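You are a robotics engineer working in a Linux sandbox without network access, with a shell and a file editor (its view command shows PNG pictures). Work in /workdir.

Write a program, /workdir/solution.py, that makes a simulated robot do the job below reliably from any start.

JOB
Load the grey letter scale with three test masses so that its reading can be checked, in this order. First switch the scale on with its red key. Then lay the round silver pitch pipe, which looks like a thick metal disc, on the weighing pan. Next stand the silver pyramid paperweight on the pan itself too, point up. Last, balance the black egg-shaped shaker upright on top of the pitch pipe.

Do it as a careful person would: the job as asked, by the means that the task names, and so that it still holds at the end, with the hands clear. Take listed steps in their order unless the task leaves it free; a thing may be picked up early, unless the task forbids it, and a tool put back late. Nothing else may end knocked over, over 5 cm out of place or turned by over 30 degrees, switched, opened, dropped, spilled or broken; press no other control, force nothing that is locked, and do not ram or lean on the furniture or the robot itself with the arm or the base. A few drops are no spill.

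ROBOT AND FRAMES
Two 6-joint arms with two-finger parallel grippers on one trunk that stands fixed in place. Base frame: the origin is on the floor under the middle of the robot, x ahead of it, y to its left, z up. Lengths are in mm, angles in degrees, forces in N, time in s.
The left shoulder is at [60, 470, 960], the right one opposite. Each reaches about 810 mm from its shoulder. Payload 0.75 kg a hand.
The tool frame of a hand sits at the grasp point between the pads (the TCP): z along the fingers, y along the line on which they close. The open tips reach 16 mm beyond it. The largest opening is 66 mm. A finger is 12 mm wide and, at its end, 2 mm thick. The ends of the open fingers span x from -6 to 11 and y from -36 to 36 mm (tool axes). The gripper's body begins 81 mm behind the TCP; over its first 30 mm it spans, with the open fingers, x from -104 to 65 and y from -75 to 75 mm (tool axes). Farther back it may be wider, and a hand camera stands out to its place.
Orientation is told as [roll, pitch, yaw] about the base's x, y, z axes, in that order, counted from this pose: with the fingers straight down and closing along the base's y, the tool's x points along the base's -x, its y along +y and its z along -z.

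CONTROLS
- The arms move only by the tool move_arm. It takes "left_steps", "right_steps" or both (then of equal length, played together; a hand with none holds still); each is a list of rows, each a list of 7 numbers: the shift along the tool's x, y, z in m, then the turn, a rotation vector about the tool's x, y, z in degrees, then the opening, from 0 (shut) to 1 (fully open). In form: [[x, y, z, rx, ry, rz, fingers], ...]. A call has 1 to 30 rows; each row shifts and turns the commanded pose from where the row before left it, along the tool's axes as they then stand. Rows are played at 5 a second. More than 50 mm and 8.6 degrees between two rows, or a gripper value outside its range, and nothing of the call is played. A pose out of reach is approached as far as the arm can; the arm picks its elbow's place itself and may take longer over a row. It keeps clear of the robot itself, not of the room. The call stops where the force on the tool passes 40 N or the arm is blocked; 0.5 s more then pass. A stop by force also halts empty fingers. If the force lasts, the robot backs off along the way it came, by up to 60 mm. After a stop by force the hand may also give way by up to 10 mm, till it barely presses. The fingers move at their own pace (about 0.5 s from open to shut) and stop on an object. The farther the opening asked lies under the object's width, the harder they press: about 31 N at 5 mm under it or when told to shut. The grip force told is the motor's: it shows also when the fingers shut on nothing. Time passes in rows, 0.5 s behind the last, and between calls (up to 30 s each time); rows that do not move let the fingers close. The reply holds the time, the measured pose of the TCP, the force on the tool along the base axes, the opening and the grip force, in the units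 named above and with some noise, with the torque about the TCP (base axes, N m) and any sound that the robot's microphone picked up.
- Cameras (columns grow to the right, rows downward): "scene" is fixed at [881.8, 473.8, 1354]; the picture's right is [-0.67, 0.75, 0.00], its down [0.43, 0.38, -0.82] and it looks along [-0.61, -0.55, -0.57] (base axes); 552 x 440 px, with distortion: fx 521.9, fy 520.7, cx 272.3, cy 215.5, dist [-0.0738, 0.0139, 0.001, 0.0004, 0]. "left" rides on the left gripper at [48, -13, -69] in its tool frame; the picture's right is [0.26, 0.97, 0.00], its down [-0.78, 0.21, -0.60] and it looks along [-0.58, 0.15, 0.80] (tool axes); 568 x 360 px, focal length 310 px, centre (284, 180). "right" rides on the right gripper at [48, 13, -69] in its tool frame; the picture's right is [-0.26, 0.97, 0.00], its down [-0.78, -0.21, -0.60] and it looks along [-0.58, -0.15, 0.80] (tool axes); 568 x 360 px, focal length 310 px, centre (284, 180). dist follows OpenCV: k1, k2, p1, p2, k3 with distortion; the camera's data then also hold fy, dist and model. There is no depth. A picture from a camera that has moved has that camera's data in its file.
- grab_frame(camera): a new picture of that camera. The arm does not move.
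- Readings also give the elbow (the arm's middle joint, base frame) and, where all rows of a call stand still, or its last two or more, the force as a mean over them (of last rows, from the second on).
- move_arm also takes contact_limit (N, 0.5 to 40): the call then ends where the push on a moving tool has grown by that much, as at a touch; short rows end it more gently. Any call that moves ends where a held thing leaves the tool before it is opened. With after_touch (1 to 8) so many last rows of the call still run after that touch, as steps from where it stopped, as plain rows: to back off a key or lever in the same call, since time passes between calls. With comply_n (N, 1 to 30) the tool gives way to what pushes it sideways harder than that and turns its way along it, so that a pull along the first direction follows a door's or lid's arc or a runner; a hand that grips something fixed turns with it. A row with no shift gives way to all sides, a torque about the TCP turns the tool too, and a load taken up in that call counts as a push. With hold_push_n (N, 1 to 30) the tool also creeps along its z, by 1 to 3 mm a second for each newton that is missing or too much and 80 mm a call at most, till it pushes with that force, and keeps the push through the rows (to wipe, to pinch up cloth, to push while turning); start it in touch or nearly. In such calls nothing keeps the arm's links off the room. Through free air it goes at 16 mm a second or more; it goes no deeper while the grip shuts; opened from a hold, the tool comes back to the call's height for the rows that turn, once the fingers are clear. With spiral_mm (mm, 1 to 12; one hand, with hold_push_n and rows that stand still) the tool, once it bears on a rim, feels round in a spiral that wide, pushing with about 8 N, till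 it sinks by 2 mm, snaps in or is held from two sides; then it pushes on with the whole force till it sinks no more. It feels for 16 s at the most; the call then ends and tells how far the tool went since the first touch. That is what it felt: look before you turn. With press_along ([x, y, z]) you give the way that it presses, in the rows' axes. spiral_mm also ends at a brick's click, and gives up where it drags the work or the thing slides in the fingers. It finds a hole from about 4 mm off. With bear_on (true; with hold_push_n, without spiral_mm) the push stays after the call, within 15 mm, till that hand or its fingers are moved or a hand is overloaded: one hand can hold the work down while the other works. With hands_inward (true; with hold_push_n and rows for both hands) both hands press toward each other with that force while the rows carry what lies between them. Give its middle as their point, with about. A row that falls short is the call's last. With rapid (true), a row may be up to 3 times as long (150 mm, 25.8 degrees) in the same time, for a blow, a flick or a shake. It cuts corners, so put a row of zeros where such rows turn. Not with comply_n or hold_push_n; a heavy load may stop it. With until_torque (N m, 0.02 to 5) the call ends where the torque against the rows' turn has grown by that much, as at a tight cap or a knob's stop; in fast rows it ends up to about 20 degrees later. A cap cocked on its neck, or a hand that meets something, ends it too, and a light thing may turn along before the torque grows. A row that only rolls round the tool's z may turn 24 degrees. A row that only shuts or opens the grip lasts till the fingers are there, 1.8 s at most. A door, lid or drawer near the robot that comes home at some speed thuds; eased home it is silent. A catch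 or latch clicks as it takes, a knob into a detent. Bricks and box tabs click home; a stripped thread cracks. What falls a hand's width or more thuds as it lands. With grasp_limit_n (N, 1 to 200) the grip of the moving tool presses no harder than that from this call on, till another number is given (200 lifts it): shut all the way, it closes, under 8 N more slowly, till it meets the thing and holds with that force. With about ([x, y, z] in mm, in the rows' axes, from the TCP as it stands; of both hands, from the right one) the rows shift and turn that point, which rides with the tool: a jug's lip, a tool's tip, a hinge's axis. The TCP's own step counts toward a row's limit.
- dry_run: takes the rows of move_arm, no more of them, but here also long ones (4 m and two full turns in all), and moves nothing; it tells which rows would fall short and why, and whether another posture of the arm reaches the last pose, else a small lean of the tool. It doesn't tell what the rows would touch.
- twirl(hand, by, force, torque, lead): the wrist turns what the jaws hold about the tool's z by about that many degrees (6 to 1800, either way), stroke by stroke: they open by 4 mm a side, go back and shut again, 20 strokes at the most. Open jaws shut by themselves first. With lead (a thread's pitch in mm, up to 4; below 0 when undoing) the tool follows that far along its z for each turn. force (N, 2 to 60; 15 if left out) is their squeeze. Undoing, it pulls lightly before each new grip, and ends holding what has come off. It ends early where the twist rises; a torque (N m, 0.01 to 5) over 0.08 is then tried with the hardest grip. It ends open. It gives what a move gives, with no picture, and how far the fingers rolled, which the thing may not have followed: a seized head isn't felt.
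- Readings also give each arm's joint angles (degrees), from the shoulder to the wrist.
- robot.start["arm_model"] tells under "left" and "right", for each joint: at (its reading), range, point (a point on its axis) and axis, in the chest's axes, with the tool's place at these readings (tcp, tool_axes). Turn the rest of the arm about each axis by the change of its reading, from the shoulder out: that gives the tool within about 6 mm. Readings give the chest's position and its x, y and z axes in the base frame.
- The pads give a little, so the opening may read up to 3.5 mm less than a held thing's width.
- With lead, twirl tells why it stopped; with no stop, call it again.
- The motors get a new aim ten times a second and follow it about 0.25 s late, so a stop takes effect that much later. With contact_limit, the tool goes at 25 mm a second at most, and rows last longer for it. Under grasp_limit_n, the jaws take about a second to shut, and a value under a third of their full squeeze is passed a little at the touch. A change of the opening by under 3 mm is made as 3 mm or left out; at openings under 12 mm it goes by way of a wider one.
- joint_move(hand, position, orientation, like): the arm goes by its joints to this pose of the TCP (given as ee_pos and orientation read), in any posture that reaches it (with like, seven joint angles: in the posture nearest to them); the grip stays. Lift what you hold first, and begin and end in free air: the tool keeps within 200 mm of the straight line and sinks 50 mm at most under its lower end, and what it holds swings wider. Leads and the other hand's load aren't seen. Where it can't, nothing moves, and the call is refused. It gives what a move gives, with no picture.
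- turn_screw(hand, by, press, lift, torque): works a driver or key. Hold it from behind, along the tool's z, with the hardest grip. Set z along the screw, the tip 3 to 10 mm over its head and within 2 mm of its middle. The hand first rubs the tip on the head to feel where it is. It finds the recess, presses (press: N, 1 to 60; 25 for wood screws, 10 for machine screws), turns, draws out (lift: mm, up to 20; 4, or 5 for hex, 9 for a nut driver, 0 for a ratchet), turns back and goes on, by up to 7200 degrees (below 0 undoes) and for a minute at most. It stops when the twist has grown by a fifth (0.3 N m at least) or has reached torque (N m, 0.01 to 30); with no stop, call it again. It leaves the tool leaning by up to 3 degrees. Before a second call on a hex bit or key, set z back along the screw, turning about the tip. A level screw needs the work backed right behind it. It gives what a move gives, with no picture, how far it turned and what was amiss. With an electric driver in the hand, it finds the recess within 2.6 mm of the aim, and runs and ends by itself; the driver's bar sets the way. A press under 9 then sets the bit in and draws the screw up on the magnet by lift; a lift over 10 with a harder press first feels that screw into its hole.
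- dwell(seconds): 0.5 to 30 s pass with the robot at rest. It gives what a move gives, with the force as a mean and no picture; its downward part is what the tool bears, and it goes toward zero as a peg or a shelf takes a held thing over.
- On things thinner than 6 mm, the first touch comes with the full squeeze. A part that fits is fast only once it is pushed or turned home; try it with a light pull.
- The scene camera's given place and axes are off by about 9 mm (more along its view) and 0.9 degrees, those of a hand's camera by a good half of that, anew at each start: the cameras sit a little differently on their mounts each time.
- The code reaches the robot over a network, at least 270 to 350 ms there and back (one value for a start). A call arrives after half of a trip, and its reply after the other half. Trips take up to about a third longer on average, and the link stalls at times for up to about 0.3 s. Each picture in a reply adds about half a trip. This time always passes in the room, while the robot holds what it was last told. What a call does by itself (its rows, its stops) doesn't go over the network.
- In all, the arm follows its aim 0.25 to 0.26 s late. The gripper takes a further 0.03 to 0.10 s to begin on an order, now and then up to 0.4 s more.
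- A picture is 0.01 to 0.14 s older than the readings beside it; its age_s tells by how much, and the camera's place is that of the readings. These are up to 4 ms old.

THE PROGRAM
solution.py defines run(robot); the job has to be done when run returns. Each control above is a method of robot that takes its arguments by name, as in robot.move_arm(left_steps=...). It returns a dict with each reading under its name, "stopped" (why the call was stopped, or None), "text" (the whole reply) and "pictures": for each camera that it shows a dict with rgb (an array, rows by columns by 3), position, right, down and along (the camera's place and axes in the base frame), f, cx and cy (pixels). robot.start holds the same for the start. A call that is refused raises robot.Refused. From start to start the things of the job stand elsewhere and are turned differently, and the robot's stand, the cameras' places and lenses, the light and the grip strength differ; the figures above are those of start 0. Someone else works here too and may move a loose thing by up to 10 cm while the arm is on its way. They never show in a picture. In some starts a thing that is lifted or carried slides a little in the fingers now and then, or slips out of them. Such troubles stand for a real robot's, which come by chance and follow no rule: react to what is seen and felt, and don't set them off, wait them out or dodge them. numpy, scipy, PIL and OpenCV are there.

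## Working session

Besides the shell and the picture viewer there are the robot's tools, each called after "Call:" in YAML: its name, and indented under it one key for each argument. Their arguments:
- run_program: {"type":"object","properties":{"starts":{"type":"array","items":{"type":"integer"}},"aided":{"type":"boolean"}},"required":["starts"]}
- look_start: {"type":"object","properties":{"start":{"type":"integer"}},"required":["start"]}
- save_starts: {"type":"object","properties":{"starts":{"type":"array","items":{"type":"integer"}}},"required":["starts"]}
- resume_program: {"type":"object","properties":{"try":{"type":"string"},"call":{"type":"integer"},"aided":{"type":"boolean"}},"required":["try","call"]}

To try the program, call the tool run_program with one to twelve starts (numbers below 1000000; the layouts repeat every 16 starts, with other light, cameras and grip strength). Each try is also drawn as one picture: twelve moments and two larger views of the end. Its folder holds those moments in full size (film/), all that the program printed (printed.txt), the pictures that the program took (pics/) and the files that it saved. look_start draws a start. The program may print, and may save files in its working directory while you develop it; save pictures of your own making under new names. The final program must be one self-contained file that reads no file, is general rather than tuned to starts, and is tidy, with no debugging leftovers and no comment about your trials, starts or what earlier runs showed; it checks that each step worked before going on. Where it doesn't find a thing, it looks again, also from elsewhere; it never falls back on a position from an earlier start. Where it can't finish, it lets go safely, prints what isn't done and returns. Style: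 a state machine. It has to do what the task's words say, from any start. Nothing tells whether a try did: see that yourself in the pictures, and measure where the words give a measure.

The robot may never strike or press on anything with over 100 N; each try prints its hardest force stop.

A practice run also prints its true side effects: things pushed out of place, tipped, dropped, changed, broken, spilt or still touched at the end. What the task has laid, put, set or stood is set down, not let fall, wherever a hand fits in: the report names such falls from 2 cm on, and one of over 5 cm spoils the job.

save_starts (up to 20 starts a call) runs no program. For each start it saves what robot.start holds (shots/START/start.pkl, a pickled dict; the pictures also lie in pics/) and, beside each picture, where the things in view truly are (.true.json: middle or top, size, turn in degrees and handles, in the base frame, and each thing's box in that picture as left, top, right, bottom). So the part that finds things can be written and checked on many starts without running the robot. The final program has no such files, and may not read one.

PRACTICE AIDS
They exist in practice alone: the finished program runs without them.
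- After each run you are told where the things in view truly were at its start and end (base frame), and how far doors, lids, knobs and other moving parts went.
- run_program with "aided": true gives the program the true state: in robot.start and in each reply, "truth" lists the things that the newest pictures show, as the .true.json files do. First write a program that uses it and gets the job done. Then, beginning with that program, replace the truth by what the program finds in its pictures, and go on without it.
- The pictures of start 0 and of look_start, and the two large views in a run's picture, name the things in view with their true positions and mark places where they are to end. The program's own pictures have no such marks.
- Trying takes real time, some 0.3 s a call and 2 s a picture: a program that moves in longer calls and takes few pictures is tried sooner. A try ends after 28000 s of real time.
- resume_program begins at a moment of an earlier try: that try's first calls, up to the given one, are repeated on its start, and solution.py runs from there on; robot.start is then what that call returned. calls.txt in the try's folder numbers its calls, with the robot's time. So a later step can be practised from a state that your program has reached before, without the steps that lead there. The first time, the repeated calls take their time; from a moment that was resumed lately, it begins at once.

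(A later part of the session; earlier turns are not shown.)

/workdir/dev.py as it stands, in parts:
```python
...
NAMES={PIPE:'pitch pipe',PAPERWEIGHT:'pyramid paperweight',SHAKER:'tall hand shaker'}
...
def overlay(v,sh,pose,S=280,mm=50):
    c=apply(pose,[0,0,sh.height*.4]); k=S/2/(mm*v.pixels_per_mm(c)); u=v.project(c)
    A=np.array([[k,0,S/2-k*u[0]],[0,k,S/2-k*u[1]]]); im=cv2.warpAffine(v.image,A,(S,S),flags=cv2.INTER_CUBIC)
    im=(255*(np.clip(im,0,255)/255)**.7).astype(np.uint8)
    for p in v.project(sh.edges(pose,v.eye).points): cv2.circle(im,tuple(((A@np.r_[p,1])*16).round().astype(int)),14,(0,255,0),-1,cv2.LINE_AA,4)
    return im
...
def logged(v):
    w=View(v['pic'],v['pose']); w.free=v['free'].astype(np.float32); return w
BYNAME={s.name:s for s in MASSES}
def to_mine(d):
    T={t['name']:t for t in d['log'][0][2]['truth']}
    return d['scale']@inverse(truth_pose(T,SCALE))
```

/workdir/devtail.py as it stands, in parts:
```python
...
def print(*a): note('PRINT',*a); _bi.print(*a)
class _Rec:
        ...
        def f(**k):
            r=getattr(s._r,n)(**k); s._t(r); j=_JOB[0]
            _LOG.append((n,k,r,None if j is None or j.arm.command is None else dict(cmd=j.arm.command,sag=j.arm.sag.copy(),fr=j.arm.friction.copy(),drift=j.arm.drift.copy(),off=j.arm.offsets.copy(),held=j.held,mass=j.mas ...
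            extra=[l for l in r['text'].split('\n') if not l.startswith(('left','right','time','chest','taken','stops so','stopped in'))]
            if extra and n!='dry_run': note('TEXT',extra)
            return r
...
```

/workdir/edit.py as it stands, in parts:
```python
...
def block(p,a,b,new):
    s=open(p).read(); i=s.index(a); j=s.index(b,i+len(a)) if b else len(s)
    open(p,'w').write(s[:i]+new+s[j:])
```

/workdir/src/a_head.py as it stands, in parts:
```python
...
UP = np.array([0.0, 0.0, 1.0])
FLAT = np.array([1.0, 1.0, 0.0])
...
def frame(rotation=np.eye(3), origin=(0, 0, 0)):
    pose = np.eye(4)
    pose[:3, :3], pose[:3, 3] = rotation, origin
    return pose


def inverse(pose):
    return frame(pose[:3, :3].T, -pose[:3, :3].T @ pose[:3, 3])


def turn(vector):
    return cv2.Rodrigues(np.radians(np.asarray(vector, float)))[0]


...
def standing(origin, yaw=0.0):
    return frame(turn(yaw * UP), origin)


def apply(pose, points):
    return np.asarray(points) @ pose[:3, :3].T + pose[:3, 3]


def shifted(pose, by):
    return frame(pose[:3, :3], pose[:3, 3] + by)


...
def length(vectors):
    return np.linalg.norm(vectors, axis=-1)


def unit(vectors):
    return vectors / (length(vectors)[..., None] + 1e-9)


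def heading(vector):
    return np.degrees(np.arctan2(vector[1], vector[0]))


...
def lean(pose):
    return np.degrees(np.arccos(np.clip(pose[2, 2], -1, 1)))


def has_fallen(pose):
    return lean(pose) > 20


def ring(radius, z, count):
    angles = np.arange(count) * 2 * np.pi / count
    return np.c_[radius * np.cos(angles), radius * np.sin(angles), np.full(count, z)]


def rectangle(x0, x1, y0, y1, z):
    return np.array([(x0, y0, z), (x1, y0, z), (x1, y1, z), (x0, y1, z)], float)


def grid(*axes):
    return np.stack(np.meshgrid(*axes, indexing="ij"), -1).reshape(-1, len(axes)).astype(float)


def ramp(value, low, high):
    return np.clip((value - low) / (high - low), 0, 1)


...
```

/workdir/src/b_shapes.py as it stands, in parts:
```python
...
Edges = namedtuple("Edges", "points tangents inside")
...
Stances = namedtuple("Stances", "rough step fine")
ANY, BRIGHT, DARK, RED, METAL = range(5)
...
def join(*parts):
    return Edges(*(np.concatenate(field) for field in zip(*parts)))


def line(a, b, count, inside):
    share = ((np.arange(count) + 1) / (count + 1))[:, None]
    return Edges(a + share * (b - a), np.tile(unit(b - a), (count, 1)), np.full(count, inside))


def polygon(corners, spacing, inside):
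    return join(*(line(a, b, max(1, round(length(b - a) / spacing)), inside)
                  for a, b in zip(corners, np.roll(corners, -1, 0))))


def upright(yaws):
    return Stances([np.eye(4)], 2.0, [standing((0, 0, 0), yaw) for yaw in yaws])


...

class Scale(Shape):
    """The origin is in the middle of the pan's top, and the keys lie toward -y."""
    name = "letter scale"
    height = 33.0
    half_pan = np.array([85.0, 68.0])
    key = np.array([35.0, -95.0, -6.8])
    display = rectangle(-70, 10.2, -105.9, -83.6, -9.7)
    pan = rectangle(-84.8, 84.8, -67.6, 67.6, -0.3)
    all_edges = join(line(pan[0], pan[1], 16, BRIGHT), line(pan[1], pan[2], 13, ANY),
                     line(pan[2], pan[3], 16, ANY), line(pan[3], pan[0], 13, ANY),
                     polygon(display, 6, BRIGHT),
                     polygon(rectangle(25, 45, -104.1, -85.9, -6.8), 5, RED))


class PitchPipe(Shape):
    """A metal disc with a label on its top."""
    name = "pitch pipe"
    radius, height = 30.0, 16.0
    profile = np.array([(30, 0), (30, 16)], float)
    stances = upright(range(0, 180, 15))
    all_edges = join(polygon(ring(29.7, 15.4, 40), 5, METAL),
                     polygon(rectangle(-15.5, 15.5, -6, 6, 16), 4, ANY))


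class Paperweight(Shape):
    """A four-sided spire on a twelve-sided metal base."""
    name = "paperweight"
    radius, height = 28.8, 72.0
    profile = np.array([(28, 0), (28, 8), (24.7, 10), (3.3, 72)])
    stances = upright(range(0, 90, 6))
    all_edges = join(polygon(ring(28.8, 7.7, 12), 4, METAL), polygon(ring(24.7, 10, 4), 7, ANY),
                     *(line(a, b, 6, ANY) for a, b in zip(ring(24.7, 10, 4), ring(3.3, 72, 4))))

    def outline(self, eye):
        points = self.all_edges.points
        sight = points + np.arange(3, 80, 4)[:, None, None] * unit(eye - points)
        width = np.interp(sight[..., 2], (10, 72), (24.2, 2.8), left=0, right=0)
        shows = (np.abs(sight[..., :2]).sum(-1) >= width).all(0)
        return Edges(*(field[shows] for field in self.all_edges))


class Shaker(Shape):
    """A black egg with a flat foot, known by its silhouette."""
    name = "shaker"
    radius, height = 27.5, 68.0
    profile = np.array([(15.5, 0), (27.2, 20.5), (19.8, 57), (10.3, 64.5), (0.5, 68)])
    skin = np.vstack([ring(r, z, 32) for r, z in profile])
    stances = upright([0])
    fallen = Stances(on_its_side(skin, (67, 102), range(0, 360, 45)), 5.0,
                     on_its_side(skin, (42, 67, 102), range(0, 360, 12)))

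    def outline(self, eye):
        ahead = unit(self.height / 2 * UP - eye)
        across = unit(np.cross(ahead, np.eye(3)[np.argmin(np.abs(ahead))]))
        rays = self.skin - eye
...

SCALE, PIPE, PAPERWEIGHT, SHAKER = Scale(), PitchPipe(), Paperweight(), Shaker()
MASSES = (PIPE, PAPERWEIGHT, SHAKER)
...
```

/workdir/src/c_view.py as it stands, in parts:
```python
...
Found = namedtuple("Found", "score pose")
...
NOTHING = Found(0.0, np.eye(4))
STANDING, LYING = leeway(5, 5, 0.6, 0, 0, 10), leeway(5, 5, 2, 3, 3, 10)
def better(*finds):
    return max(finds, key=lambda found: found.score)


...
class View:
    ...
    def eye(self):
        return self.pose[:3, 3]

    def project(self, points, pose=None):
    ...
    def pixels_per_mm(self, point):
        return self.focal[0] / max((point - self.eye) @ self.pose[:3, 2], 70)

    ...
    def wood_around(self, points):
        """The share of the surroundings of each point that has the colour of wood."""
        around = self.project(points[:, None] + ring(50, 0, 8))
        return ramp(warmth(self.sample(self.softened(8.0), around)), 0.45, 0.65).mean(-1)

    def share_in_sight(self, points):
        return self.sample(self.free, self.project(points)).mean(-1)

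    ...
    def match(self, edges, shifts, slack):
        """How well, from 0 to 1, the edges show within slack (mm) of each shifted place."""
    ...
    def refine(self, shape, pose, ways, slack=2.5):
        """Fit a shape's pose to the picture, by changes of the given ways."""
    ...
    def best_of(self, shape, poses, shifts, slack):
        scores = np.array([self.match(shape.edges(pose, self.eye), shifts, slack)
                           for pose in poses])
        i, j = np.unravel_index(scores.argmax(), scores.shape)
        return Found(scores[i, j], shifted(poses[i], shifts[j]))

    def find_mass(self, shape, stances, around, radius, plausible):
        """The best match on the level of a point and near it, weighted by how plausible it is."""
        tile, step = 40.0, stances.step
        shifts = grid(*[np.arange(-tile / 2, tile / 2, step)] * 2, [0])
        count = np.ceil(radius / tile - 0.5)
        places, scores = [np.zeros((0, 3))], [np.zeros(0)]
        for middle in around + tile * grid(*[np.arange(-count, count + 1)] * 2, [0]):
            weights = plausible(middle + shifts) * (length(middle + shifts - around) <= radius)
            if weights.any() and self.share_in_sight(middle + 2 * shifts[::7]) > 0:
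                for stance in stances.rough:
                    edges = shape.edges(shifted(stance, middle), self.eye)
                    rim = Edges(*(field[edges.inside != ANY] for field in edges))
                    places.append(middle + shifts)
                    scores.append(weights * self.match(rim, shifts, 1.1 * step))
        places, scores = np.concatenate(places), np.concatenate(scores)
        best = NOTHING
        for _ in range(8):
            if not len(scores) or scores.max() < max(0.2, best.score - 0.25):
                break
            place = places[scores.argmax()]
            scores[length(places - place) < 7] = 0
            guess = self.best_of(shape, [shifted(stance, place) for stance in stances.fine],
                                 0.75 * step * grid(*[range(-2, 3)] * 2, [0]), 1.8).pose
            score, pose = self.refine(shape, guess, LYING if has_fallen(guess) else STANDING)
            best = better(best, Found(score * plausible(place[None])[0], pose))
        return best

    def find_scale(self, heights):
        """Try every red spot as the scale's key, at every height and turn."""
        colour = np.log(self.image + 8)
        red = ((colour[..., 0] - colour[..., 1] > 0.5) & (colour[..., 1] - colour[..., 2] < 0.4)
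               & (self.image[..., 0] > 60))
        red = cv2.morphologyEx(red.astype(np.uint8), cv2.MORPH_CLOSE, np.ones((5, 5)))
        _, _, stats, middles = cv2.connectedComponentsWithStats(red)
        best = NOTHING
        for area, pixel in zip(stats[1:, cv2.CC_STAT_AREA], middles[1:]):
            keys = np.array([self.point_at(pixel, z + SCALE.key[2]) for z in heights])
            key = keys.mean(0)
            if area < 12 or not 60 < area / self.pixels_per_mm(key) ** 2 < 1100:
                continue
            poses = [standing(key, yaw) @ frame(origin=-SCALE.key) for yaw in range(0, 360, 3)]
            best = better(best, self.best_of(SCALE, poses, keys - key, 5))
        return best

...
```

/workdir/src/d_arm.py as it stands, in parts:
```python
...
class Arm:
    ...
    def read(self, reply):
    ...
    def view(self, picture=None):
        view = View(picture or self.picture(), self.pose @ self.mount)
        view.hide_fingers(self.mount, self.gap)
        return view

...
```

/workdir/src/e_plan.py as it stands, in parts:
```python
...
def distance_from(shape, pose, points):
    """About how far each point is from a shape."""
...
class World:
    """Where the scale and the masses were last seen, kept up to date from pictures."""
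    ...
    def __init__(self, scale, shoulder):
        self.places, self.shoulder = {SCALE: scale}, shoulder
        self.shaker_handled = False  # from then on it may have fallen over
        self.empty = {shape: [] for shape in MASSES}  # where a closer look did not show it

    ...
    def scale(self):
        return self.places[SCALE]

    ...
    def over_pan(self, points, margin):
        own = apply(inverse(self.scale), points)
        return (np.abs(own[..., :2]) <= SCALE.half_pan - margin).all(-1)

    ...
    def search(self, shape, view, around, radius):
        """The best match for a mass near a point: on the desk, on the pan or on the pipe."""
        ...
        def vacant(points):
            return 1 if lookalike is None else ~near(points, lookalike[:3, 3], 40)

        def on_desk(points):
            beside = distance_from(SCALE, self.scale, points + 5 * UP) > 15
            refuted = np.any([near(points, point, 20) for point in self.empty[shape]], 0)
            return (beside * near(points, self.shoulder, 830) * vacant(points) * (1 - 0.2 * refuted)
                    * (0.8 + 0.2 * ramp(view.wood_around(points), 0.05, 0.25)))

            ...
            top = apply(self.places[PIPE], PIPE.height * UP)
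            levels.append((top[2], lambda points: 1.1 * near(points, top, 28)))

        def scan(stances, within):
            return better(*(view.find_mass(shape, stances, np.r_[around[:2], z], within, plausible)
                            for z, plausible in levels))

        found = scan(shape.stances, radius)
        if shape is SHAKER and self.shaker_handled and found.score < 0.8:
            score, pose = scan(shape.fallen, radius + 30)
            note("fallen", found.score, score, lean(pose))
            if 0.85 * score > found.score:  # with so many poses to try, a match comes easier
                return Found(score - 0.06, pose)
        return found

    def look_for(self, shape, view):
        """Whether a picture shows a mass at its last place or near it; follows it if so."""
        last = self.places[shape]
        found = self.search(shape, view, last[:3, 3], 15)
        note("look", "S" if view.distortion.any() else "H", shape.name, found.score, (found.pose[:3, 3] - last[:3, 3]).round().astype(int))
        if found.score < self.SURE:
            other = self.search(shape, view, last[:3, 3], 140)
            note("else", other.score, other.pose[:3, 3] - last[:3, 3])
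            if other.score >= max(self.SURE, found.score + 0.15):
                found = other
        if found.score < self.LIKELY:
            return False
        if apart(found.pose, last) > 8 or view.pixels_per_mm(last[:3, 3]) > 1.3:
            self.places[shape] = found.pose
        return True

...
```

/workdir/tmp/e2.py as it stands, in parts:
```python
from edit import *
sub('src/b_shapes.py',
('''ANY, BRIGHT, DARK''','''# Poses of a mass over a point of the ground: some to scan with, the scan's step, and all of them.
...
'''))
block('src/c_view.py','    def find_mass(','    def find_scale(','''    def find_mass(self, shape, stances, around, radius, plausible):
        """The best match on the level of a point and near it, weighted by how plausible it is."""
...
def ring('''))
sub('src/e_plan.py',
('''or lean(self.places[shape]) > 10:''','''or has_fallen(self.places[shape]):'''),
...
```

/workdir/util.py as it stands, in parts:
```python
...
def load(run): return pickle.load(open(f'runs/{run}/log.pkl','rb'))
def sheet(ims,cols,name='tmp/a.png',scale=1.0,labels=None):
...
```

```bash
cd /workdir && cat util.py && cat > tmp/k.py <<'EOF'
from dev import *
ims=[];labs=[]; S=[]
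for s in (0,1,4,7,8,11):
    d=load(f'022_start{s}'); M=to_mine(d)
    for v in d['views']:
        if '_drop' in v['by'] and v['mass']!='shaker':
            sh=BYNAME[v['mass']]; t=v['truth'][NAMES[sh]]; c=apply(M,t['centre']); w=logged(v)
            k=170/2/(60*w.pixels_per_mm(c)); u=w.project(c)
            A=np.array([[k,0,85-k*u[0]],[0,k,85-k*u[1]]]); im=cv2.warpAffine(w.image,A,(170,170),flags=cv2.INTER_CUBIC)
            ims.append((255*(np.clip(im,0,255)/255)**.7)); labs.append('%d %d'%(s,t['tilt']))
        if '_drop' in v['by']: S.append(dict(v,start=s,M=M,scale=d['scale'],side=d['side']))
pickle.dump(S,open('tmp/fallen.pkl','wb'))
sheet(ims,6,scale=1,labels=labs)
EOF
python3 - < tmp/k.py
```

```text
import pickle,cv2,numpy as np
def load(run): return pickle.load(open(f'runs/{run}/log.pkl','rb'))
def sheet(ims,cols,name='tmp/a.png',scale=1.0,labels=None):
    out=[]
    H=max(i.shape[0] for i in ims); W=max(i.shape[1] for i in ims)
    for k,im in enumerate(ims):
        if im.ndim==2: im=np.dstack([im]*3)
        b=np.zeros((H,W,3),np.uint8); b[:im.shape[0],:im.shape[1]]=np.clip(im,0,255)
        if scale!=1: b=cv2.resize(b,None,fx=scale,fy=scale,interpolation=cv2.INTER_CUBIC if scale>1 else cv2.INTER_AREA)
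        cv2.putText(b,str(labels[k] if labels is not None else k),(3,14),0,.5,(0,255,255),1); out.append(b)
    while len(out)%cols: out.append(out[0]*0)
    cv2.imwrite(name,np.vstack([np.hstack(out[i:i+cols]) for i in range(0,len(out),cols)])[...,::-1])
def plot(series,name='tmp/a.png',W=1600,H=170):
    ims=[]; cols=[(0,0,0),(0,0,255),(255,0,0),(0,160,0)]
    for title,ys in series:
        im=np.full((H,W,3),255,np.uint8); lo=min(np.min(y) for y in ys); hi=max(np.max(y) for y in ys)+1e-9
        Y=lambda v:(H-8-(np.asarray(v)-lo)/(hi-lo)*(H-16))
        cv2.line(im,(0,int(Y(0))),(W,int(Y(0))),(200,200,200))
        for y,c in zip(ys,cols):
            pts=np.c_[np.linspace(60,W-5,len(y)),Y(y)].astype(np.int32); cv2.polylines(im,[pts],False,c,1,cv2.LINE_AA)
            for p in pts: cv2.circle(im,tuple(map(int,p)),2,c,-1)
        for t,yy in (('%.2f'%hi,14),(title,H//2),('%.2f'%lo,H-4)): cv2.putText(im,t,(2,yy),0,.45,(0,0,0))
        im[-1]=0; ims.append(im)
    cv2.imwrite(name,np.vstack(ims))
```

View /workdir/tmp/a.png

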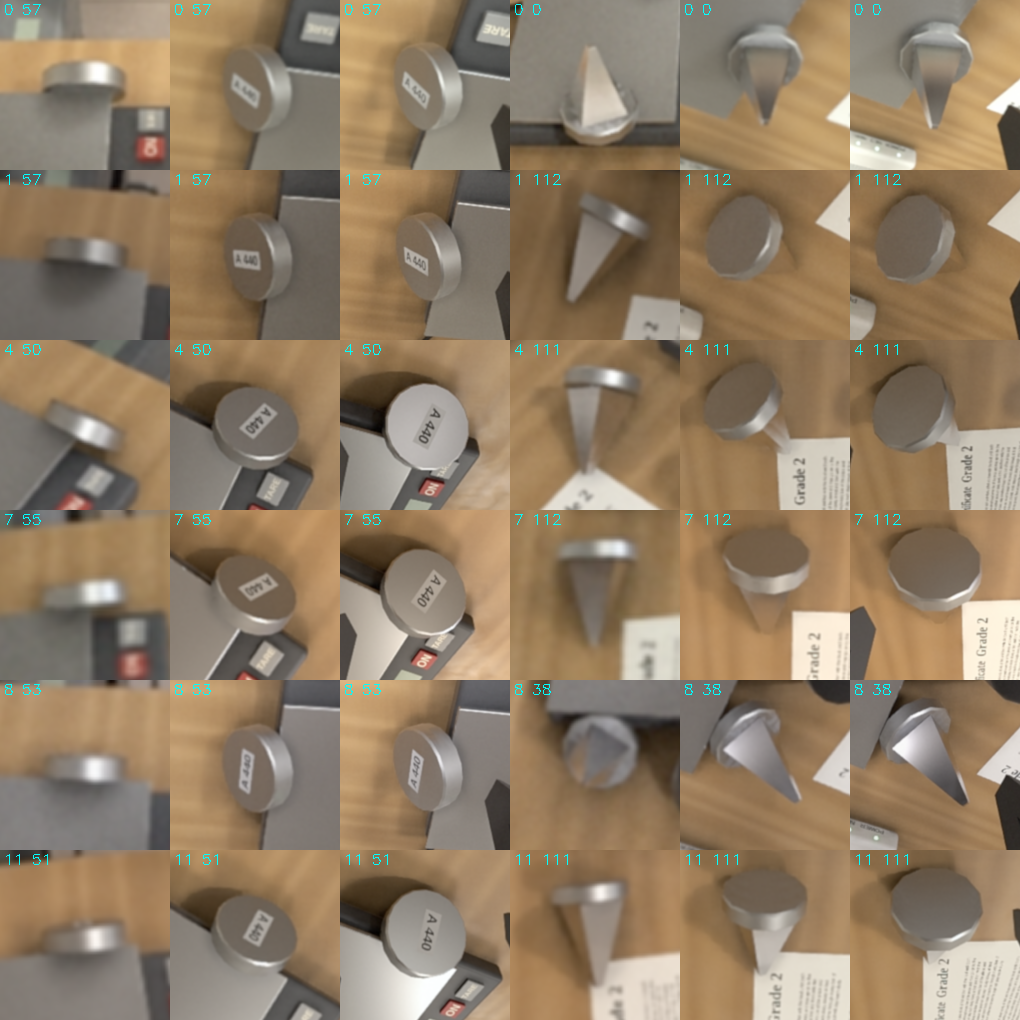

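```bash
cd /workdir && rm -rf tmp/src_v2 && cp -r src tmp/src_v2 && cat edit.py && cat > tmp/k.py <<'EOF'
def sub(f,old,new):
    s=open('src/'+f).read(); assert s.count(old)==1,(f,s.count(old),old); open('src/'+f,'w').write(s.replace(old,new))
def span(f,a,b,new):
    s=open('src/'+f).read(); i=s.index(a); j=s.index(b,i); open('src/'+f,'w').write(s[:i]+new+s[j:])
B='b_shapes.py'
sub(B,'''def line(a, b, count, inside):''','''def only(edges, chosen):
    return Edges(*(field[chosen] for field in edges))


def line(a, b, count, inside):''')
span(B,'def upright(yaws):','class Scale(Shape):','''def silhouette(skin, eye, inside):
    """The outline of a convex body as seen from a point."""
    ahead = unit(skin.mean(0) - eye)
    across = unit(np.cross(ahead, np.eye(3)[np.argmin(np.abs(ahead))]))
    rays = skin - eye
    seen = np.c_[rays @ across, rays @ np.cross(across, ahead)] / (rays @ ahead)[:, None]
    order = cv2.convexHull(1000 * seen.astype(np.float32), returnPoints=False).ravel()
    order = np.r_[order, order[0]]
    way = np.r_[0, np.cumsum(length(np.diff(seen[order], axis=0)))]
    at = np.interp((np.arange(48) + 0.5) / 48 * way[-1], way, np.arange(len(way)))
    a, b = skin[order[at.astype(int)]], skin[order[at.astype(int) + 1]]
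    return Edges(a + (at % 1)[:, None] * (b - a), unit(b - a), np.full(len(at), inside))


def disc_outline(bottom, top, eye):
    """A metal disc's silhouette, and the edge between its side and the face that shows."""
    face = polygon(top if eye[2] > top[0, 2] / 2 else bottom, 5, ANY)
    near = ((eye - face.points) * face.points * FLAT).sum(-1) > 0
    return join(silhouette(np.r_[bottom, top], eye, METAL), only(face, near))


def upright(yaws):
    return Stances([np.eye(4)], 2.0, [standing((0, 0, 0), yaw) for yaw in yaws])


def tipped(skin, level, leans, yaw_step, rolls=(0,)):
    """Poses with a level of the axis over the origin and with the skin touching the ground."""
    poses = [frame(turn(yaw * UP) @ turn((0, angle, 0)) @ turn(roll * UP))
             for angle, yaw, roll in grid(leans, range(0, 360, yaw_step), rolls)]
    return [shifted(pose, -apply(pose, level * UP) * FLAT - apply(pose, skin).min(0) * UP)
            for pose in poses]


class Shape:
    """A rigid thing.  Its frame has z up and, for a test mass, the origin in the foot's middle.

    A mass is gripped at the level of its waist, with the finger tips lower than that by its bite.
    """

    def outline(self, eye, fallen):
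        """The edges that show from a point, all in the shape's own frame."""
        return self.all_edges

    def edges(self, pose, eye):
        own = self.outline(apply(inverse(pose), eye), has_fallen(pose))
        return Edges(apply(pose, own.points), own.tangents @ pose[:3, :3].T, own.inside)


''')
span(B,'class PitchPipe(Shape):','SCALE, PIPE, PAPERWEIGHT, SHAKER =','''class PitchPipe(Shape):
    """A metal disc with a label on its top."""
    name = "pitch pipe"
    radius, height, waist, bite = 30.0, 16.0, 7.0, 5.0
    profile = np.array([(30, 0), (30, 16)], float)
    bottom, top = ring(29.7, 0.6, 40), ring(29.7, 15.4, 40)
    all_edges = join(polygon(top, 5, METAL), polygon(rectangle(-15.5, 15.5, -6, 6, 16), 4, ANY))
    stances = upright(range(0, 180, 15))
    fallen = Stances(tipped(np.r_[bottom, top], 8, (52,), 30), 4.0,
                     tipped(np.r_[bottom, top], 8, (40, 53, 66, 90), 10))

    def outline(self, eye, fallen):
        return disc_outline(self.bottom, self.top, eye) if fallen else self.all_edges


class Paperweight(Shape):
    """A four-sided spire on a twelve-sided metal base."""
    name = "paperweight"
    radius, height, waist, bite = 28.8, 72.0, 4.5, 4.0
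    profile = np.array([(28, 0), (28, 8), (24.7, 10), (3.3, 72)])
    bottom, top, point = ring(28.8, 0, 12), ring(28.8, 7.7, 12), ring(3.3, 72, 4)
    spire = join(polygon(ring(24.7, 10, 4), 7, ANY),
                 *(line(a, b, 6, ANY) for a, b in zip(ring(24.7, 10, 4), point)))
    rim = polygon(top, 4, METAL)
    stances = upright(range(0, 90, 6))
    fallen = Stances(tipped(np.r_[bottom, top], 4, (42, 111), 30), 4.0,
                     tipped(np.r_[bottom, top], 4, (40, 111), 10, (15, 45, 75)))

    def outline(self, eye, fallen):
        edges = join(disc_outline(self.bottom, self.top, eye) if fallen else self.rim, self.spire)
        sight = edges.points + np.arange(3, 80, 4)[:, None, None] * unit(eye - edges.points)
        width = np.interp(sight[..., 2], (10, 72), (24.2, 2.8), left=0, right=0)
        in_base = (length(sight[..., :2]) < 27) & (np.abs(sight[..., 2] - 4) < 3.5)
        return only(edges, ((np.abs(sight[..., :2]).sum(-1) >= width) & ~in_base).all(0))


class Shaker(Shape):
    """A black egg with a flat foot, known by its silhouette."""
    name = "shaker"
    radius, height, waist, bite = 27.5, 68.0, 20.5, 11.5
    profile = np.array([(15.5, 0), (27.2, 20.5), (19.8, 57), (10.3, 64.5), (0.5, 68)])
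    skin = np.vstack([ring(r, z, 32) for r, z in profile])
    stances = upright([0])
    fallen = Stances(tipped(skin, 30, (67, 102), 45), 5.0, tipped(skin, 30, (42, 67, 102), 12))

    def outline(self, eye, fallen):
        return silhouette(self.skin, eye, DARK)


''')
sub('c_view.py','''                    rim = Edges(*(field[edges.inside != ANY] for field in edges))
''','''                    rim = only(edges, edges.inside != ANY)
''')
E='e_plan.py'
sub(E,'''        self.shaker_handled = False  # from then on it may have fallen over
''','''        self.unsteady = set()  # the masses that may have fallen over
''')
sub(E,'''        def on_desk(points):
            beside = distance_from(SCALE, self.scale, points + 5 * UP) > 15
''','''        def on_desk(points):
            beside = distance_from(SCALE, self.scale, points + 5 * UP) > 10
''')
sub(E,'''        if shape is SHAKER and self.shaker_handled and found.score < 0.8:''','''        if shape in self.unsteady and found.score < 0.8:''')
EOF
python3 - < tmp/k.py && cat > t_fall2.py <<'EOF'
from dev import *
def note(*a): pass
import dev; dev.note=note
S=pickle.load(open('tmp/fallen.pkl','rb')); ims=[]; labs=[]
for v in S:
    sh=BYNAME[v['mass']]; t=v['truth'][NAMES[sh]]; c=apply(v['M'],t['centre'])
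    if sh is SHAKER: continue
    w=logged(v); W=World(v['scale'],np.array([60,470 if v['side']=='left' else -470,960.])); W.unsteady.add(sh)
    t0=time.time(); f=W.search(sh,w,c+(20,20,0),140); dt=time.time()-t0
    W.unsteady.clear(); u=W.search(sh,w,c+(20,20,0),140)
    print(v['start'],sh.name[:5],'S' if w.distortion.any() else 'H','tilt',t['tilt'],'-> %.2f (upright %.2f) lean %.0f head %.0f'%(f.score,u.score,lean(f.pose),heading(f.pose[:3,2])),(apply(f.pose,sh.height/2*UP)-c).round(),'%.1fs'%dt)
    ims.append(overlay(w,sh,f.pose,170,60)); labs.append('%d %.2f'%(v['start'],f.score))
sheet(ims,6,labels=labs)
EOF
OMP_NUM_THREADS=1 python3 t_fall2.py
```

```text
def sub(p,*pairs):
    s=open(p).read()
    for a,b in pairs:
        assert s.count(a)==1,(p,a,s.count(a))
        s=s.replace(a,b)
    open(p,'w').write(s)
def block(p,a,b,new):
    s=open(p).read(); i=s.index(a); j=s.index(b,i+len(a)) if b else len(s)
    open(p,'w').write(s[:i]+new+s[j:])
0 pitch S tilt 57 -> 0.74 (upright 0.63) lean 53 head -140 [23. 26. 31.] 5.8s
0 pitch H tilt 57 -> 0.60 (upright 0.43) lean 60 head -138 [ 0. -1.  2.] 4.9s
0 pitch H tilt 57 -> 0.61 (upright 0.39) lean 65 head -50 [-102.  -57.    4.] 4.8s
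0 paper S tilt 0 -> 0.87 (upright 0.87) lean 0 head 0 [-4. -4.  1.] 0.4s
0 paper H tilt 0 -> 0.83 (upright 0.83) lean 0 head 0 [ 2. -1.  0.] 0.3s
0 paper H tilt 0 -> 0.76 (upright 0.76) lean 0 head 0 [-4.  1.  2.] 6.3s
1 pitch S tilt 57 -> 0.74 (upright 0.62) lean 54 head -138 [11. 22. 32.] 5.5s
1 pitch H tilt 57 -> 0.68 (upright 0.43) lean 59 head -133 [ 0. -0.  2.] 4.9s
1 pitch H tilt 57 -> 0.74 (upright 0.36) lean 56 head -45 [-88. -79. -13.] 4.8s
1 paper S tilt 112 -> 0.71 (upright 0.44) lean 112 head 23 [ 1. -0. -1.] 6.8s
1 paper H tilt 112 -> 0.64 (upright 0.43) lean 112 head 23 [ 3.  1. -4.] 6.2s
1 paper H tilt 112 -> 0.61 (upright 0.44) lean 112 head 22 [ 3.  1. -3.] 6.3s
4 pitch S tilt 50 -> 0.89 (upright 0.54) lean 54 head 176 [26. -0. 33.] 4.6s
4 pitch H tilt 50 -> 0.81 (upright 0.56) lean 51 head -179 [1. 1. 1.] 4.8s
4 pitch H tilt 50 -> 0.86 (upright 0.46) lean 52 head 174 [ 3.  2. -0.] 4.6s
4 paper S tilt 111 -> 0.62 (upright 0.35) lean 111 head -2 [  20. -140.   -1.] 7.4s
4 paper H tilt 111 -> 0.58 (upright 0.46) lean 117 head 88 [-70. -79.  -1.] 6.6s
4 paper H tilt 111 -> 0.61 (upright 0.44) lean 111 head 25 [ 4. -0. -3.] 6.4s
7 pitch S tilt 55 -> 0.88 (upright 0.75) lean 53 head 177 [22. -6. 32.] 4.9s
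7 pitch H tilt 55 -> 0.80 (upright 0.44) lean 85 head -93 [119.  -5.  35.] 4.5s
7 pitch H tilt 55 -> 0.80 (upright 0.40) lean 59 head -178 [-0. -1. -0.] 4.2s
7 paper S tilt 112 -> 0.76 (upright 0.48) lean 112 head -9 [ 0. -0. -1.] 6.7s
7 paper H tilt 112 -> 0.51 (upright 0.37) lean 114 head 89 [-50. -72.  -6.] 4.1s
7 paper H tilt 112 -> 0.55 (upright 0.38) lean 110 head -9 [ 4. -1. -1.] 3.9s
8 pitch S tilt 53 -> 0.83 (upright 0.59) lean 60 head -133 [13. 21. 34.] 5.2s
8 pitch H tilt 53 -> 0.75 (upright 0.43) lean 56 head -131 [ 1. -1.  2.] 4.6s
8 pitch H tilt 53 -> 0.69 (upright 0.52) lean 66 head -133 [ -19. -112.    2.] 4.5s
8 paper S tilt 38 -> 0.72 (upright 0.72) lean 0 head 0 [-13. -20.  -9.] 6.8s
8 paper H tilt 38 -> 0.75 (upright 0.49) lean 38 head 46 [ 3.  2. -2.] 6.2s
8 paper H tilt 38 -> 0.71 (upright 0.46) lean 39 head 45 [ 3.  2. -2.] 6.2s
11 pitch S tilt 51 -> 0.89 (upright 0.55) lean 59 head 178 [ 23. -12.  32.] 5.2s
11 pitch H tilt 51 -> 0.81 (upright 0.53) lean 69 head -91 [ 37. -81.  35.] 4.9s
11 pitch H tilt 51 -> 0.86 (upright 0.57) lean 52 head 176 [ 1. -0. -1.] 4.3s
11 paper S tilt 111 -> 0.76 (upright 0.45) lean 109 head -3 [ 2. -1.  1.] 7.1s
11 paper H tilt 111 -> 0.53 (upright 0.34) lean 115 head 89 [ -48. -100.   -6.] 6.6s
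11 paper H tilt 111 -> 0.58 (upright 0.39) lean 113 head -7 [ 4. -4. -4.] 5.1s
```

View /workdir/tmp/a.png

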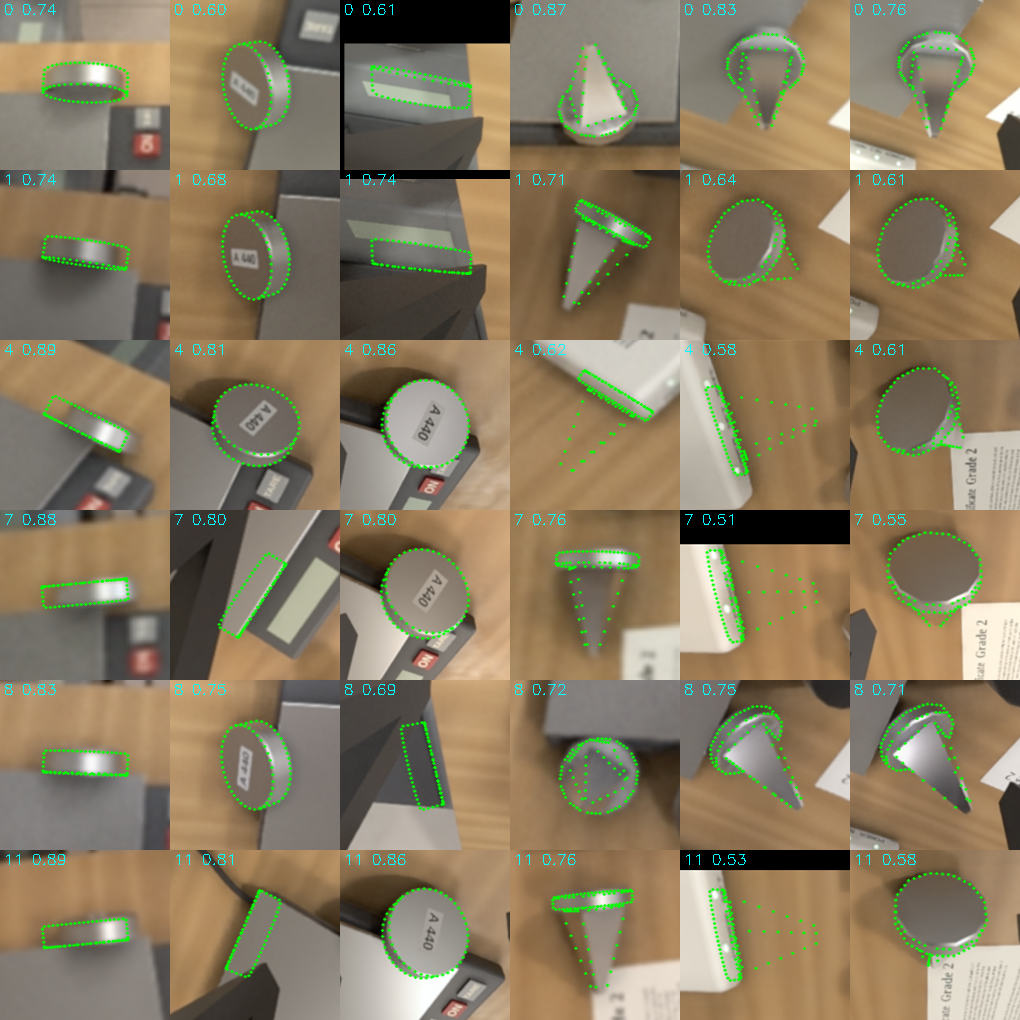

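```bash
cd /workdir && cat > tmp/k.py <<'EOF'
from dev import *
S=pickle.load(open('tmp/fallen.pkl','rb')); ims=[]
V=[v for v in S if v['mass']=='paperweight']
for v in V[2::3][1:]+V[0::3][3:4]:
    sh=PAPERWEIGHT; t=v['truth'][NAMES[sh]]; c=apply(v['M'],t['centre']); w=logged(v)
    k=400/2/(55*w.pixels_per_mm(c)); u=w.project(c+(-12,0,8))
    A=np.array([[k,0,200-k*u[0]],[0,k,200-k*u[1]]]); im=cv2.warpAffine(v['pic']['rgb'].astype(np.float32),A,(400,400),flags=cv2.INTER_CUBIC)
    ims.append((255*(np.clip(im*1.2,0,255)/255)**.9))
sheet(ims,3)
EOF
python3 - < tmp/k.py
```

```text
(no output)
```

View /workdir/tmp/a.png

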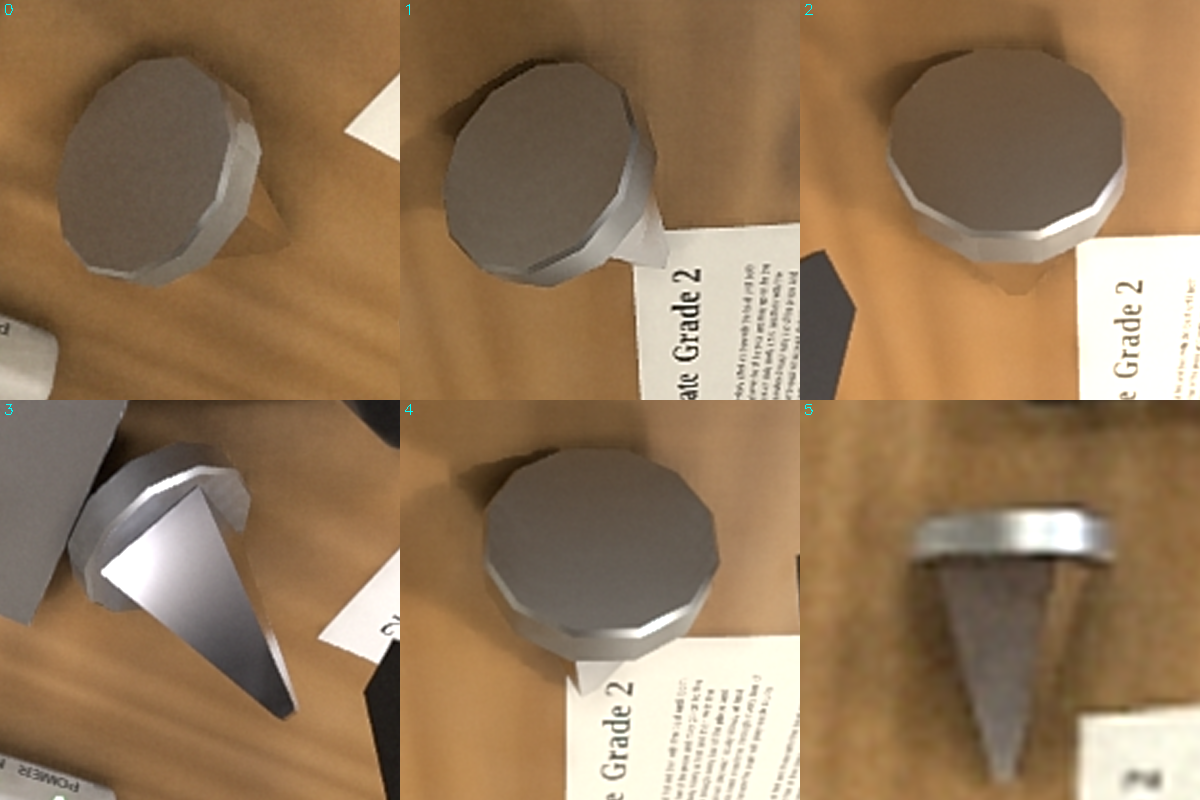

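```bash
cd /workdir && cat > tmp/k.py <<'EOF'
from edit import *
B='src/b_shapes.py'
block(B,'def disc_outline(','def upright(','''def disc_outline(bottom, top, eye):
    """A metal disc's silhouette, and the edge between its side and a face that shows."""
    face = polygon(top if eye[2] > 0 else bottom, 5, ANY)
    sight = unit(eye - face.points)
    shows = ((sight * face.points * FLAT).sum(-1) > 0) & (np.abs(sight[:, 2]) > 0.2)
    return join(silhouette(np.r_[bottom, top], eye, 36, METAL), only(face, shows))


''')
sub(B,('def silhouette(skin, eye, inside):','def silhouette(skin, eye, count, inside):'),
 ('(np.arange(48) + 0.5) / 48 * way[-1]','(np.arange(count) + 0.5) / count * way[-1]'),('np.full(len(at), inside))','np.full(count, inside))'),
 ('silhouette(self.skin, eye, DARK)','silhouette(self.skin, eye, 48, DARK)'),
 ('''    all_edges = join(polygon(top, 5, METAL), polygon(rectangle(-15.5, 15.5, -6, 6, 16), 4, ANY))
''','''    rim, label = polygon(top, 5, METAL), polygon(rectangle(-15.5, 15.5, -6, 6, 16), 4, ANY)
'''),
 ('(40, 53, 66, 90), 10))','(40, 53, 66), 10, range(0, 180, 20)))'),
 ('return disc_outline(self.bottom, self.top, eye) if fallen else self.all_edges','return join(disc_outline(self.bottom, self.top, eye) if fallen else self.rim, self.label)'),
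 ('bottom, top, point = ring(28.8, 0, 12), ring(28.8, 7.7, 12), ring(3.3, 72, 4)','bottom, top = ring(27.6, 1.2, 24), ring(27.6, 8.6, 24)'),
 ('zip(ring(24.7, 10, 4), point)','zip(ring(24.7, 10, 4), ring(3.3, 72, 4))'),
 ('rim = polygon(top, 4, METAL)','rim = polygon(ring(28.8, 7.7, 12), 4, METAL)'),
 ('(15, 45, 75)','range(0, 90, 15)'))
block('src/c_view.py','    def find_mass(','    def find_scale(','''    def find_mass(self, shape, stances, around, radius, plausible):
        """The best match on the level of a point and near it, weighted by how plausible it is."""
        tile, step = 40.0, stances.step
        shifts = grid(*[np.arange(-tile / 2, tile / 2, step)] * 2, [0])
        count = np.ceil(radius / tile - 0.5)
        trials = [np.zeros((1, 7))]  # score, place, direction of the mass's axis
        for middle in around + tile * grid(*[np.arange(-count, count + 1)] * 2, [0]):
            places = middle + shifts
            for stance in stances.rough * bool(self.share_in_sight(middle + 2 * shifts[::7])):
                weights = plausible(places, stance[:3, 2]) * (length(places - around) <= radius)
                if weights.any():
                    edges = shape.edges(shifted(stance, middle), self.eye)
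                    scores = self.match(only(edges, edges.inside != ANY), shifts, 1.1 * step)
                    trials.append(np.c_[weights * scores, places, 0 * places + stance[:3, 2]])
        scores, places, axes = np.split(np.vstack(trials), (1, 4), axis=1)
        best = NOTHING
        for _ in range(8):
            if scores.max() < max(0.2, best.score - 0.25):
                break
            place, axis = places[scores.argmax()], axes[scores.argmax()]
            scores[(length(places - place) < 7) & (axes @ axis > 0.85)] = 0
            poses = [shifted(pose, place) for pose in stances.fine if pose[:3, 2] @ axis > 0.8]
            guess = self.best_of(shape, poses, 0.75 * step * grid(*[range(-2, 3)] * 2, [0]), 1.8)
            score, pose = self.refine(shape, guess.pose, STANDING if axis[2] == 1 else LYING)
            best = better(best, Found(score * plausible(place[None], axis)[0], pose))
        return best

''')
E='src/e_plan.py'
block(E,'        def on_desk(points):','    def look_for(','''        def may_rest(points, axis):  # a metal thing stays aslant only if the scale props it
            gap, beyond = (distance_from(SCALE, self.scale, points + 5 * UP + step)
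                           for step in (0, unit(axis * FLAT)))
            if shape is SHAKER or not 0 < axis[2] < 1:
                return gap > 15
            facing = unit(view.eye - points) @ axis > 0.2
            return (abs(gap - 20) < 12) & (beyond - gap > 0.8) & facing

        def on_desk(points, axis):
            weights = may_rest(points, axis) * near(points, self.shoulder, 830) * vacant(points)
            refuted = np.any([near(points, point, 20) for point in self.empty[shape]], 0)
            wood = ramp(view.wood_around(points), 0.05, 0.25) if weights.any() else 0
            return weights * (1 - 0.2 * refuted) * (0.8 + 0.2 * wood)

        def on_pan(points, axis):  # metal shows faintly on the pan, but nothing else lies there
            weight = 1.0 if shape is SHAKER else 1.2 * (axis[2] == 1)
            return self.over_pan(points, 8) * vacant(points) * weight

        levels = [(self.desk, on_desk), (self.scale[2, 3], on_pan)]
        if shape is SHAKER and PIPE in self.places:
            top = apply(self.places[PIPE], PIPE.height * UP)
            levels.append((top[2], lambda points, axis: 1.1 * near(points, top, 28)))

        def scan(stances, within):
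            return better(*(view.find_mass(shape, stances, np.r_[around[:2], z], within, plausible)
                            for z, plausible in levels))

        found = scan(shape.stances, radius)
        if shape in self.unsteady and found.score < 0.8:
            fallen = scan(shape.fallen, radius + 30)
            note("fallen", found.score, fallen.score, lean(fallen.pose))
            if 0.85 * fallen.score > found.score:  # with so many poses to try, a match comes easier
                return fallen
        return found

''')
EOF
python3 - < tmp/k.py && OMP_NUM_THREADS=1 python3 t_fall2.py
```

```text
0 pitch S tilt 57 -> 0.63 (upright 0.63) lean 0 head 0 [19. 19. 12.] 3.3s
0 pitch H tilt 57 -> 0.74 (upright 0.39) lean 57 head -143 [ 2. -3. -1.] 3.0s
0 pitch H tilt 57 -> 0.75 (upright 0.35) lean 56 head -141 [ 2. -2. -1.] 3.0s
0 paper S tilt 0 -> 0.87 (upright 0.87) lean 0 head 0 [-4. -4.  1.] 0.4s
0 paper H tilt 0 -> 0.83 (upright 0.83) lean 0 head 0 [ 2. -1.  0.] 0.3s
0 paper H tilt 0 -> 0.76 (upright 0.76) lean 0 head 0 [-4.  1.  2.] 1.9s
1 pitch S tilt 57 -> 0.62 (upright 0.62) lean 0 head 0 [21. 18. 12.] 3.5s
1 pitch H tilt 57 -> 0.81 (upright 0.43) lean 58 head -132 [-0. -0.  3.] 2.9s
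1 pitch H tilt 57 -> 0.78 (upright 0.47) lean 58 head -133 [-0. -0.  3.] 2.1s
1 paper S tilt 112 -> 0.74 (upright 0.44) lean 112 head 116 [-19.  30.  -1.] 2.4s
1 paper H tilt 112 -> 0.68 (upright 0.43) lean 112 head 22 [-1.  2.  1.] 2.4s
1 paper H tilt 112 -> 0.67 (upright 0.44) lean 112 head 22 [-0.  2.  0.] 2.2s
4 pitch S tilt 50 -> 0.87 (upright 0.54) lean 54 head 180 [3. 3. 0.] 2.7s
4 pitch H tilt 50 -> 0.95 (upright 0.61) lean 49 head 176 [1. 1. 0.] 2.2s
4 pitch H tilt 50 -> 0.85 (upright 0.46) lean 52 head 176 [ 3.  2. -0.] 3.2s
4 paper S tilt 111 -> 0.84 (upright 0.35) lean 111 head 23 [-1. -0.  0.] 2.6s
4 paper H tilt 111 -> 0.61 (upright 0.46) lean 116 head 87 [-47. -83.  -3.] 2.3s
4 paper H tilt 111 -> 0.68 (upright 0.44) lean 112 head 24 [ 0. -0.  1.] 2.3s
7 pitch S tilt 55 -> 0.75 (upright 0.75) lean 0 head 0 [30. -1. 12.] 3.5s
7 pitch H tilt 55 -> 0.77 (upright 0.44) lean 58 head -180 [-1. -0.  1.] 2.0s
7 pitch H tilt 55 -> 0.83 (upright 0.40) lean 59 head 179 [-1. -0.  1.] 3.2s
7 paper S tilt 112 -> 0.88 (upright 0.48) lean 111 head -9 [-1.  0.  0.] 2.7s
7 paper H tilt 112 -> 0.65 (upright 0.37) lean 111 head 176 [-12.  92.  -1.] 2.3s
7 paper H tilt 112 -> 0.61 (upright 0.38) lean 111 head -10 [ 1. -0.  2.] 2.2s
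8 pitch S tilt 53 -> 0.59 (upright 0.59) lean 0 head 0 [21. 22. 12.] 2.9s
8 pitch H tilt 53 -> 0.86 (upright 0.40) lean 55 head -130 [ 1. -1.  3.] 2.2s
8 pitch H tilt 53 -> 0.84 (upright 0.52) lean 55 head -131 [ 0. -1.  3.] 2.5s
8 paper S tilt 38 -> 0.86 (upright 0.71) lean 37 head 47 [ 2. -1. -0.] 2.4s
8 paper H tilt 38 -> 0.79 (upright 0.49) lean 38 head 47 [ 1.  3. -0.] 2.3s
8 paper H tilt 38 -> 0.71 (upright 0.46) lean 37 head 47 [1. 2. 0.] 2.0s
11 pitch S tilt 51 -> 0.81 (upright 0.55) lean 58 head -179 [ 4.  7. -1.] 0.9s
11 pitch H tilt 51 -> 0.80 (upright 0.39) lean 53 head -177 [-1. -0.  2.] 2.5s
11 pitch H tilt 51 -> 0.77 (upright 0.57) lean 52 head 177 [ 1. -0. -1.] 3.1s
11 paper S tilt 111 -> 0.74 (upright 0.45) lean 106 head 75 [10. 36.  3.] 2.3s
11 paper H tilt 111 -> 0.60 (upright 0.34) lean 115 head 89 [ -48. -100.   -3.] 2.2s
11 paper H tilt 111 -> 0.61 (upright 0.39) lean 111 head -11 [ 1. -6. -0.] 2.0s
```

```bash
cd /workdir && cat > tmp/k.py <<'EOF'
from edit import *
B='src/b_shapes.py'
block(B,'    spire = join(polygon(','    stances = upright(range(0, 90, 6))','''    base = join(polygon(ring(28.8, 7.7, 12), 4, METAL), polygon(ring(24.7, 10, 4), 7, ANY))
    ridges = join(*(line(a, b, 6, ANY) for a, b in zip(ring(24.7, 10, 4), ring(3.3, 72, 4))))
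''')
sub(B,('''        edges = join(disc_outline(self.bottom, self.top, eye) if fallen else self.rim, self.spire)
''','''        edges = join(self.base, self.ridges)
        if fallen:  # the ridges count twice, for the base may look like any grey strip
            edges = join(disc_outline(self.bottom, self.top, eye), self.ridges, self.ridges)
'''))
sub('src/c_view.py',('''                    scores = self.match(only(edges, edges.inside != ANY), shifts, 1.1 * step)
''','''                    telling = only(edges, (edges.inside != ANY) | has_fallen(stance))
                    scores = self.match(telling, shifts, 1.1 * step)
'''))
EOF
python3 - < tmp/k.py && OMP_NUM_THREADS=1 python3 t_fall2.py | grep -v 'tilt 0'
```

```text
0 pitch S tilt 57 -> 0.63 (upright 0.63) lean 0 head 0 [19. 19. 12.] 3.3s
0 pitch H tilt 57 -> 0.74 (upright 0.39) lean 57 head -143 [ 2. -3. -1.] 3.1s
0 pitch H tilt 57 -> 0.74 (upright 0.35) lean 56 head -140 [ 2. -2. -1.] 3.1s
1 pitch S tilt 57 -> 0.62 (upright 0.62) lean 0 head 0 [21. 18. 12.] 3.4s
1 pitch H tilt 57 -> 0.81 (upright 0.43) lean 58 head -133 [ 0. -0.  2.] 1.8s
1 pitch H tilt 57 -> 0.77 (upright 0.47) lean 57 head -132 [-0.  0.  3.] 3.2s
1 paper S tilt 112 -> 0.88 (upright 0.44) lean 107 head 30 [ 2. -3.  1.] 2.9s
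1 paper H tilt 112 -> 0.67 (upright 0.43) lean 113 head 23 [-1.  2. -1.] 2.7s
1 paper H tilt 112 -> 0.64 (upright 0.44) lean 112 head 22 [-0.  2.  0.] 2.6s
4 pitch S tilt 50 -> 0.87 (upright 0.54) lean 54 head 180 [3. 3. 0.] 3.4s
4 pitch H tilt 50 -> 0.95 (upright 0.61) lean 49 head 176 [1. 1. 0.] 1.6s
4 pitch H tilt 50 -> 0.85 (upright 0.46) lean 52 head 176 [ 3.  2. -0.] 3.2s
4 paper S tilt 111 -> 0.79 (upright 0.35) lean 111 head 24 [-1. -0.  1.] 3.0s
4 paper H tilt 111 -> 0.62 (upright 0.46) lean 110 head -25 [132.  13.  -2.] 2.7s
4 paper H tilt 111 -> 0.70 (upright 0.44) lean 111 head 24 [-0.  0.  2.] 2.6s
7 pitch S tilt 55 -> 0.75 (upright 0.75) lean 0 head 0 [30. -1. 12.] 3.5s
7 pitch H tilt 55 -> 0.77 (upright 0.44) lean 58 head -180 [-1. -0.  2.] 3.3s
7 pitch H tilt 55 -> 0.85 (upright 0.40) lean 60 head -178 [-1. -0.  1.] 3.3s
7 paper S tilt 112 -> 0.91 (upright 0.48) lean 111 head -7 [-1.  1.  0.] 3.1s
7 paper H tilt 112 -> 0.65 (upright 0.37) lean 112 head -68 [ 4. 95. -1.] 2.7s
7 paper H tilt 112 -> 0.59 (upright 0.38) lean 110 head -9 [1. 0. 3.] 2.4s
8 pitch S tilt 53 -> 0.59 (upright 0.59) lean 0 head 0 [21. 22. 12.] 3.5s
8 pitch H tilt 53 -> 0.87 (upright 0.40) lean 56 head -132 [ 1. -1.  3.] 1.5s
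8 pitch H tilt 53 -> 0.82 (upright 0.52) lean 55 head -130 [ 0. -1.  3.] 2.8s
8 paper S tilt 38 -> 0.71 (upright 0.71) lean 0 head 0 [-12. -19.  -9.] 2.8s
8 paper H tilt 38 -> 0.87 (upright 0.49) lean 37 head 48 [0. 3. 1.] 2.6s
8 paper H tilt 38 -> 0.84 (upright 0.46) lean 46 head 41 [ 1. -0. -2.] 2.5s
11 pitch S tilt 51 -> 0.81 (upright 0.55) lean 58 head -179 [ 4.  7. -1.] 1.3s
11 pitch H tilt 51 -> 0.80 (upright 0.39) lean 53 head -176 [-1. -0.  3.] 3.0s
11 pitch H tilt 51 -> 0.76 (upright 0.57) lean 52 head 176 [ 1. -0. -0.] 3.3s
11 paper S tilt 111 -> 0.90 (upright 0.45) lean 112 head -2 [ 1. -1. -1.] 3.0s
11 paper H tilt 111 -> 0.62 (upright 0.34) lean 113 head -67 [ 2. 62. -1.] 2.7s
11 paper H tilt 111 -> 0.64 (upright 0.39) lean 110 head -2 [ 0. -2.  2.] 2.5s
```

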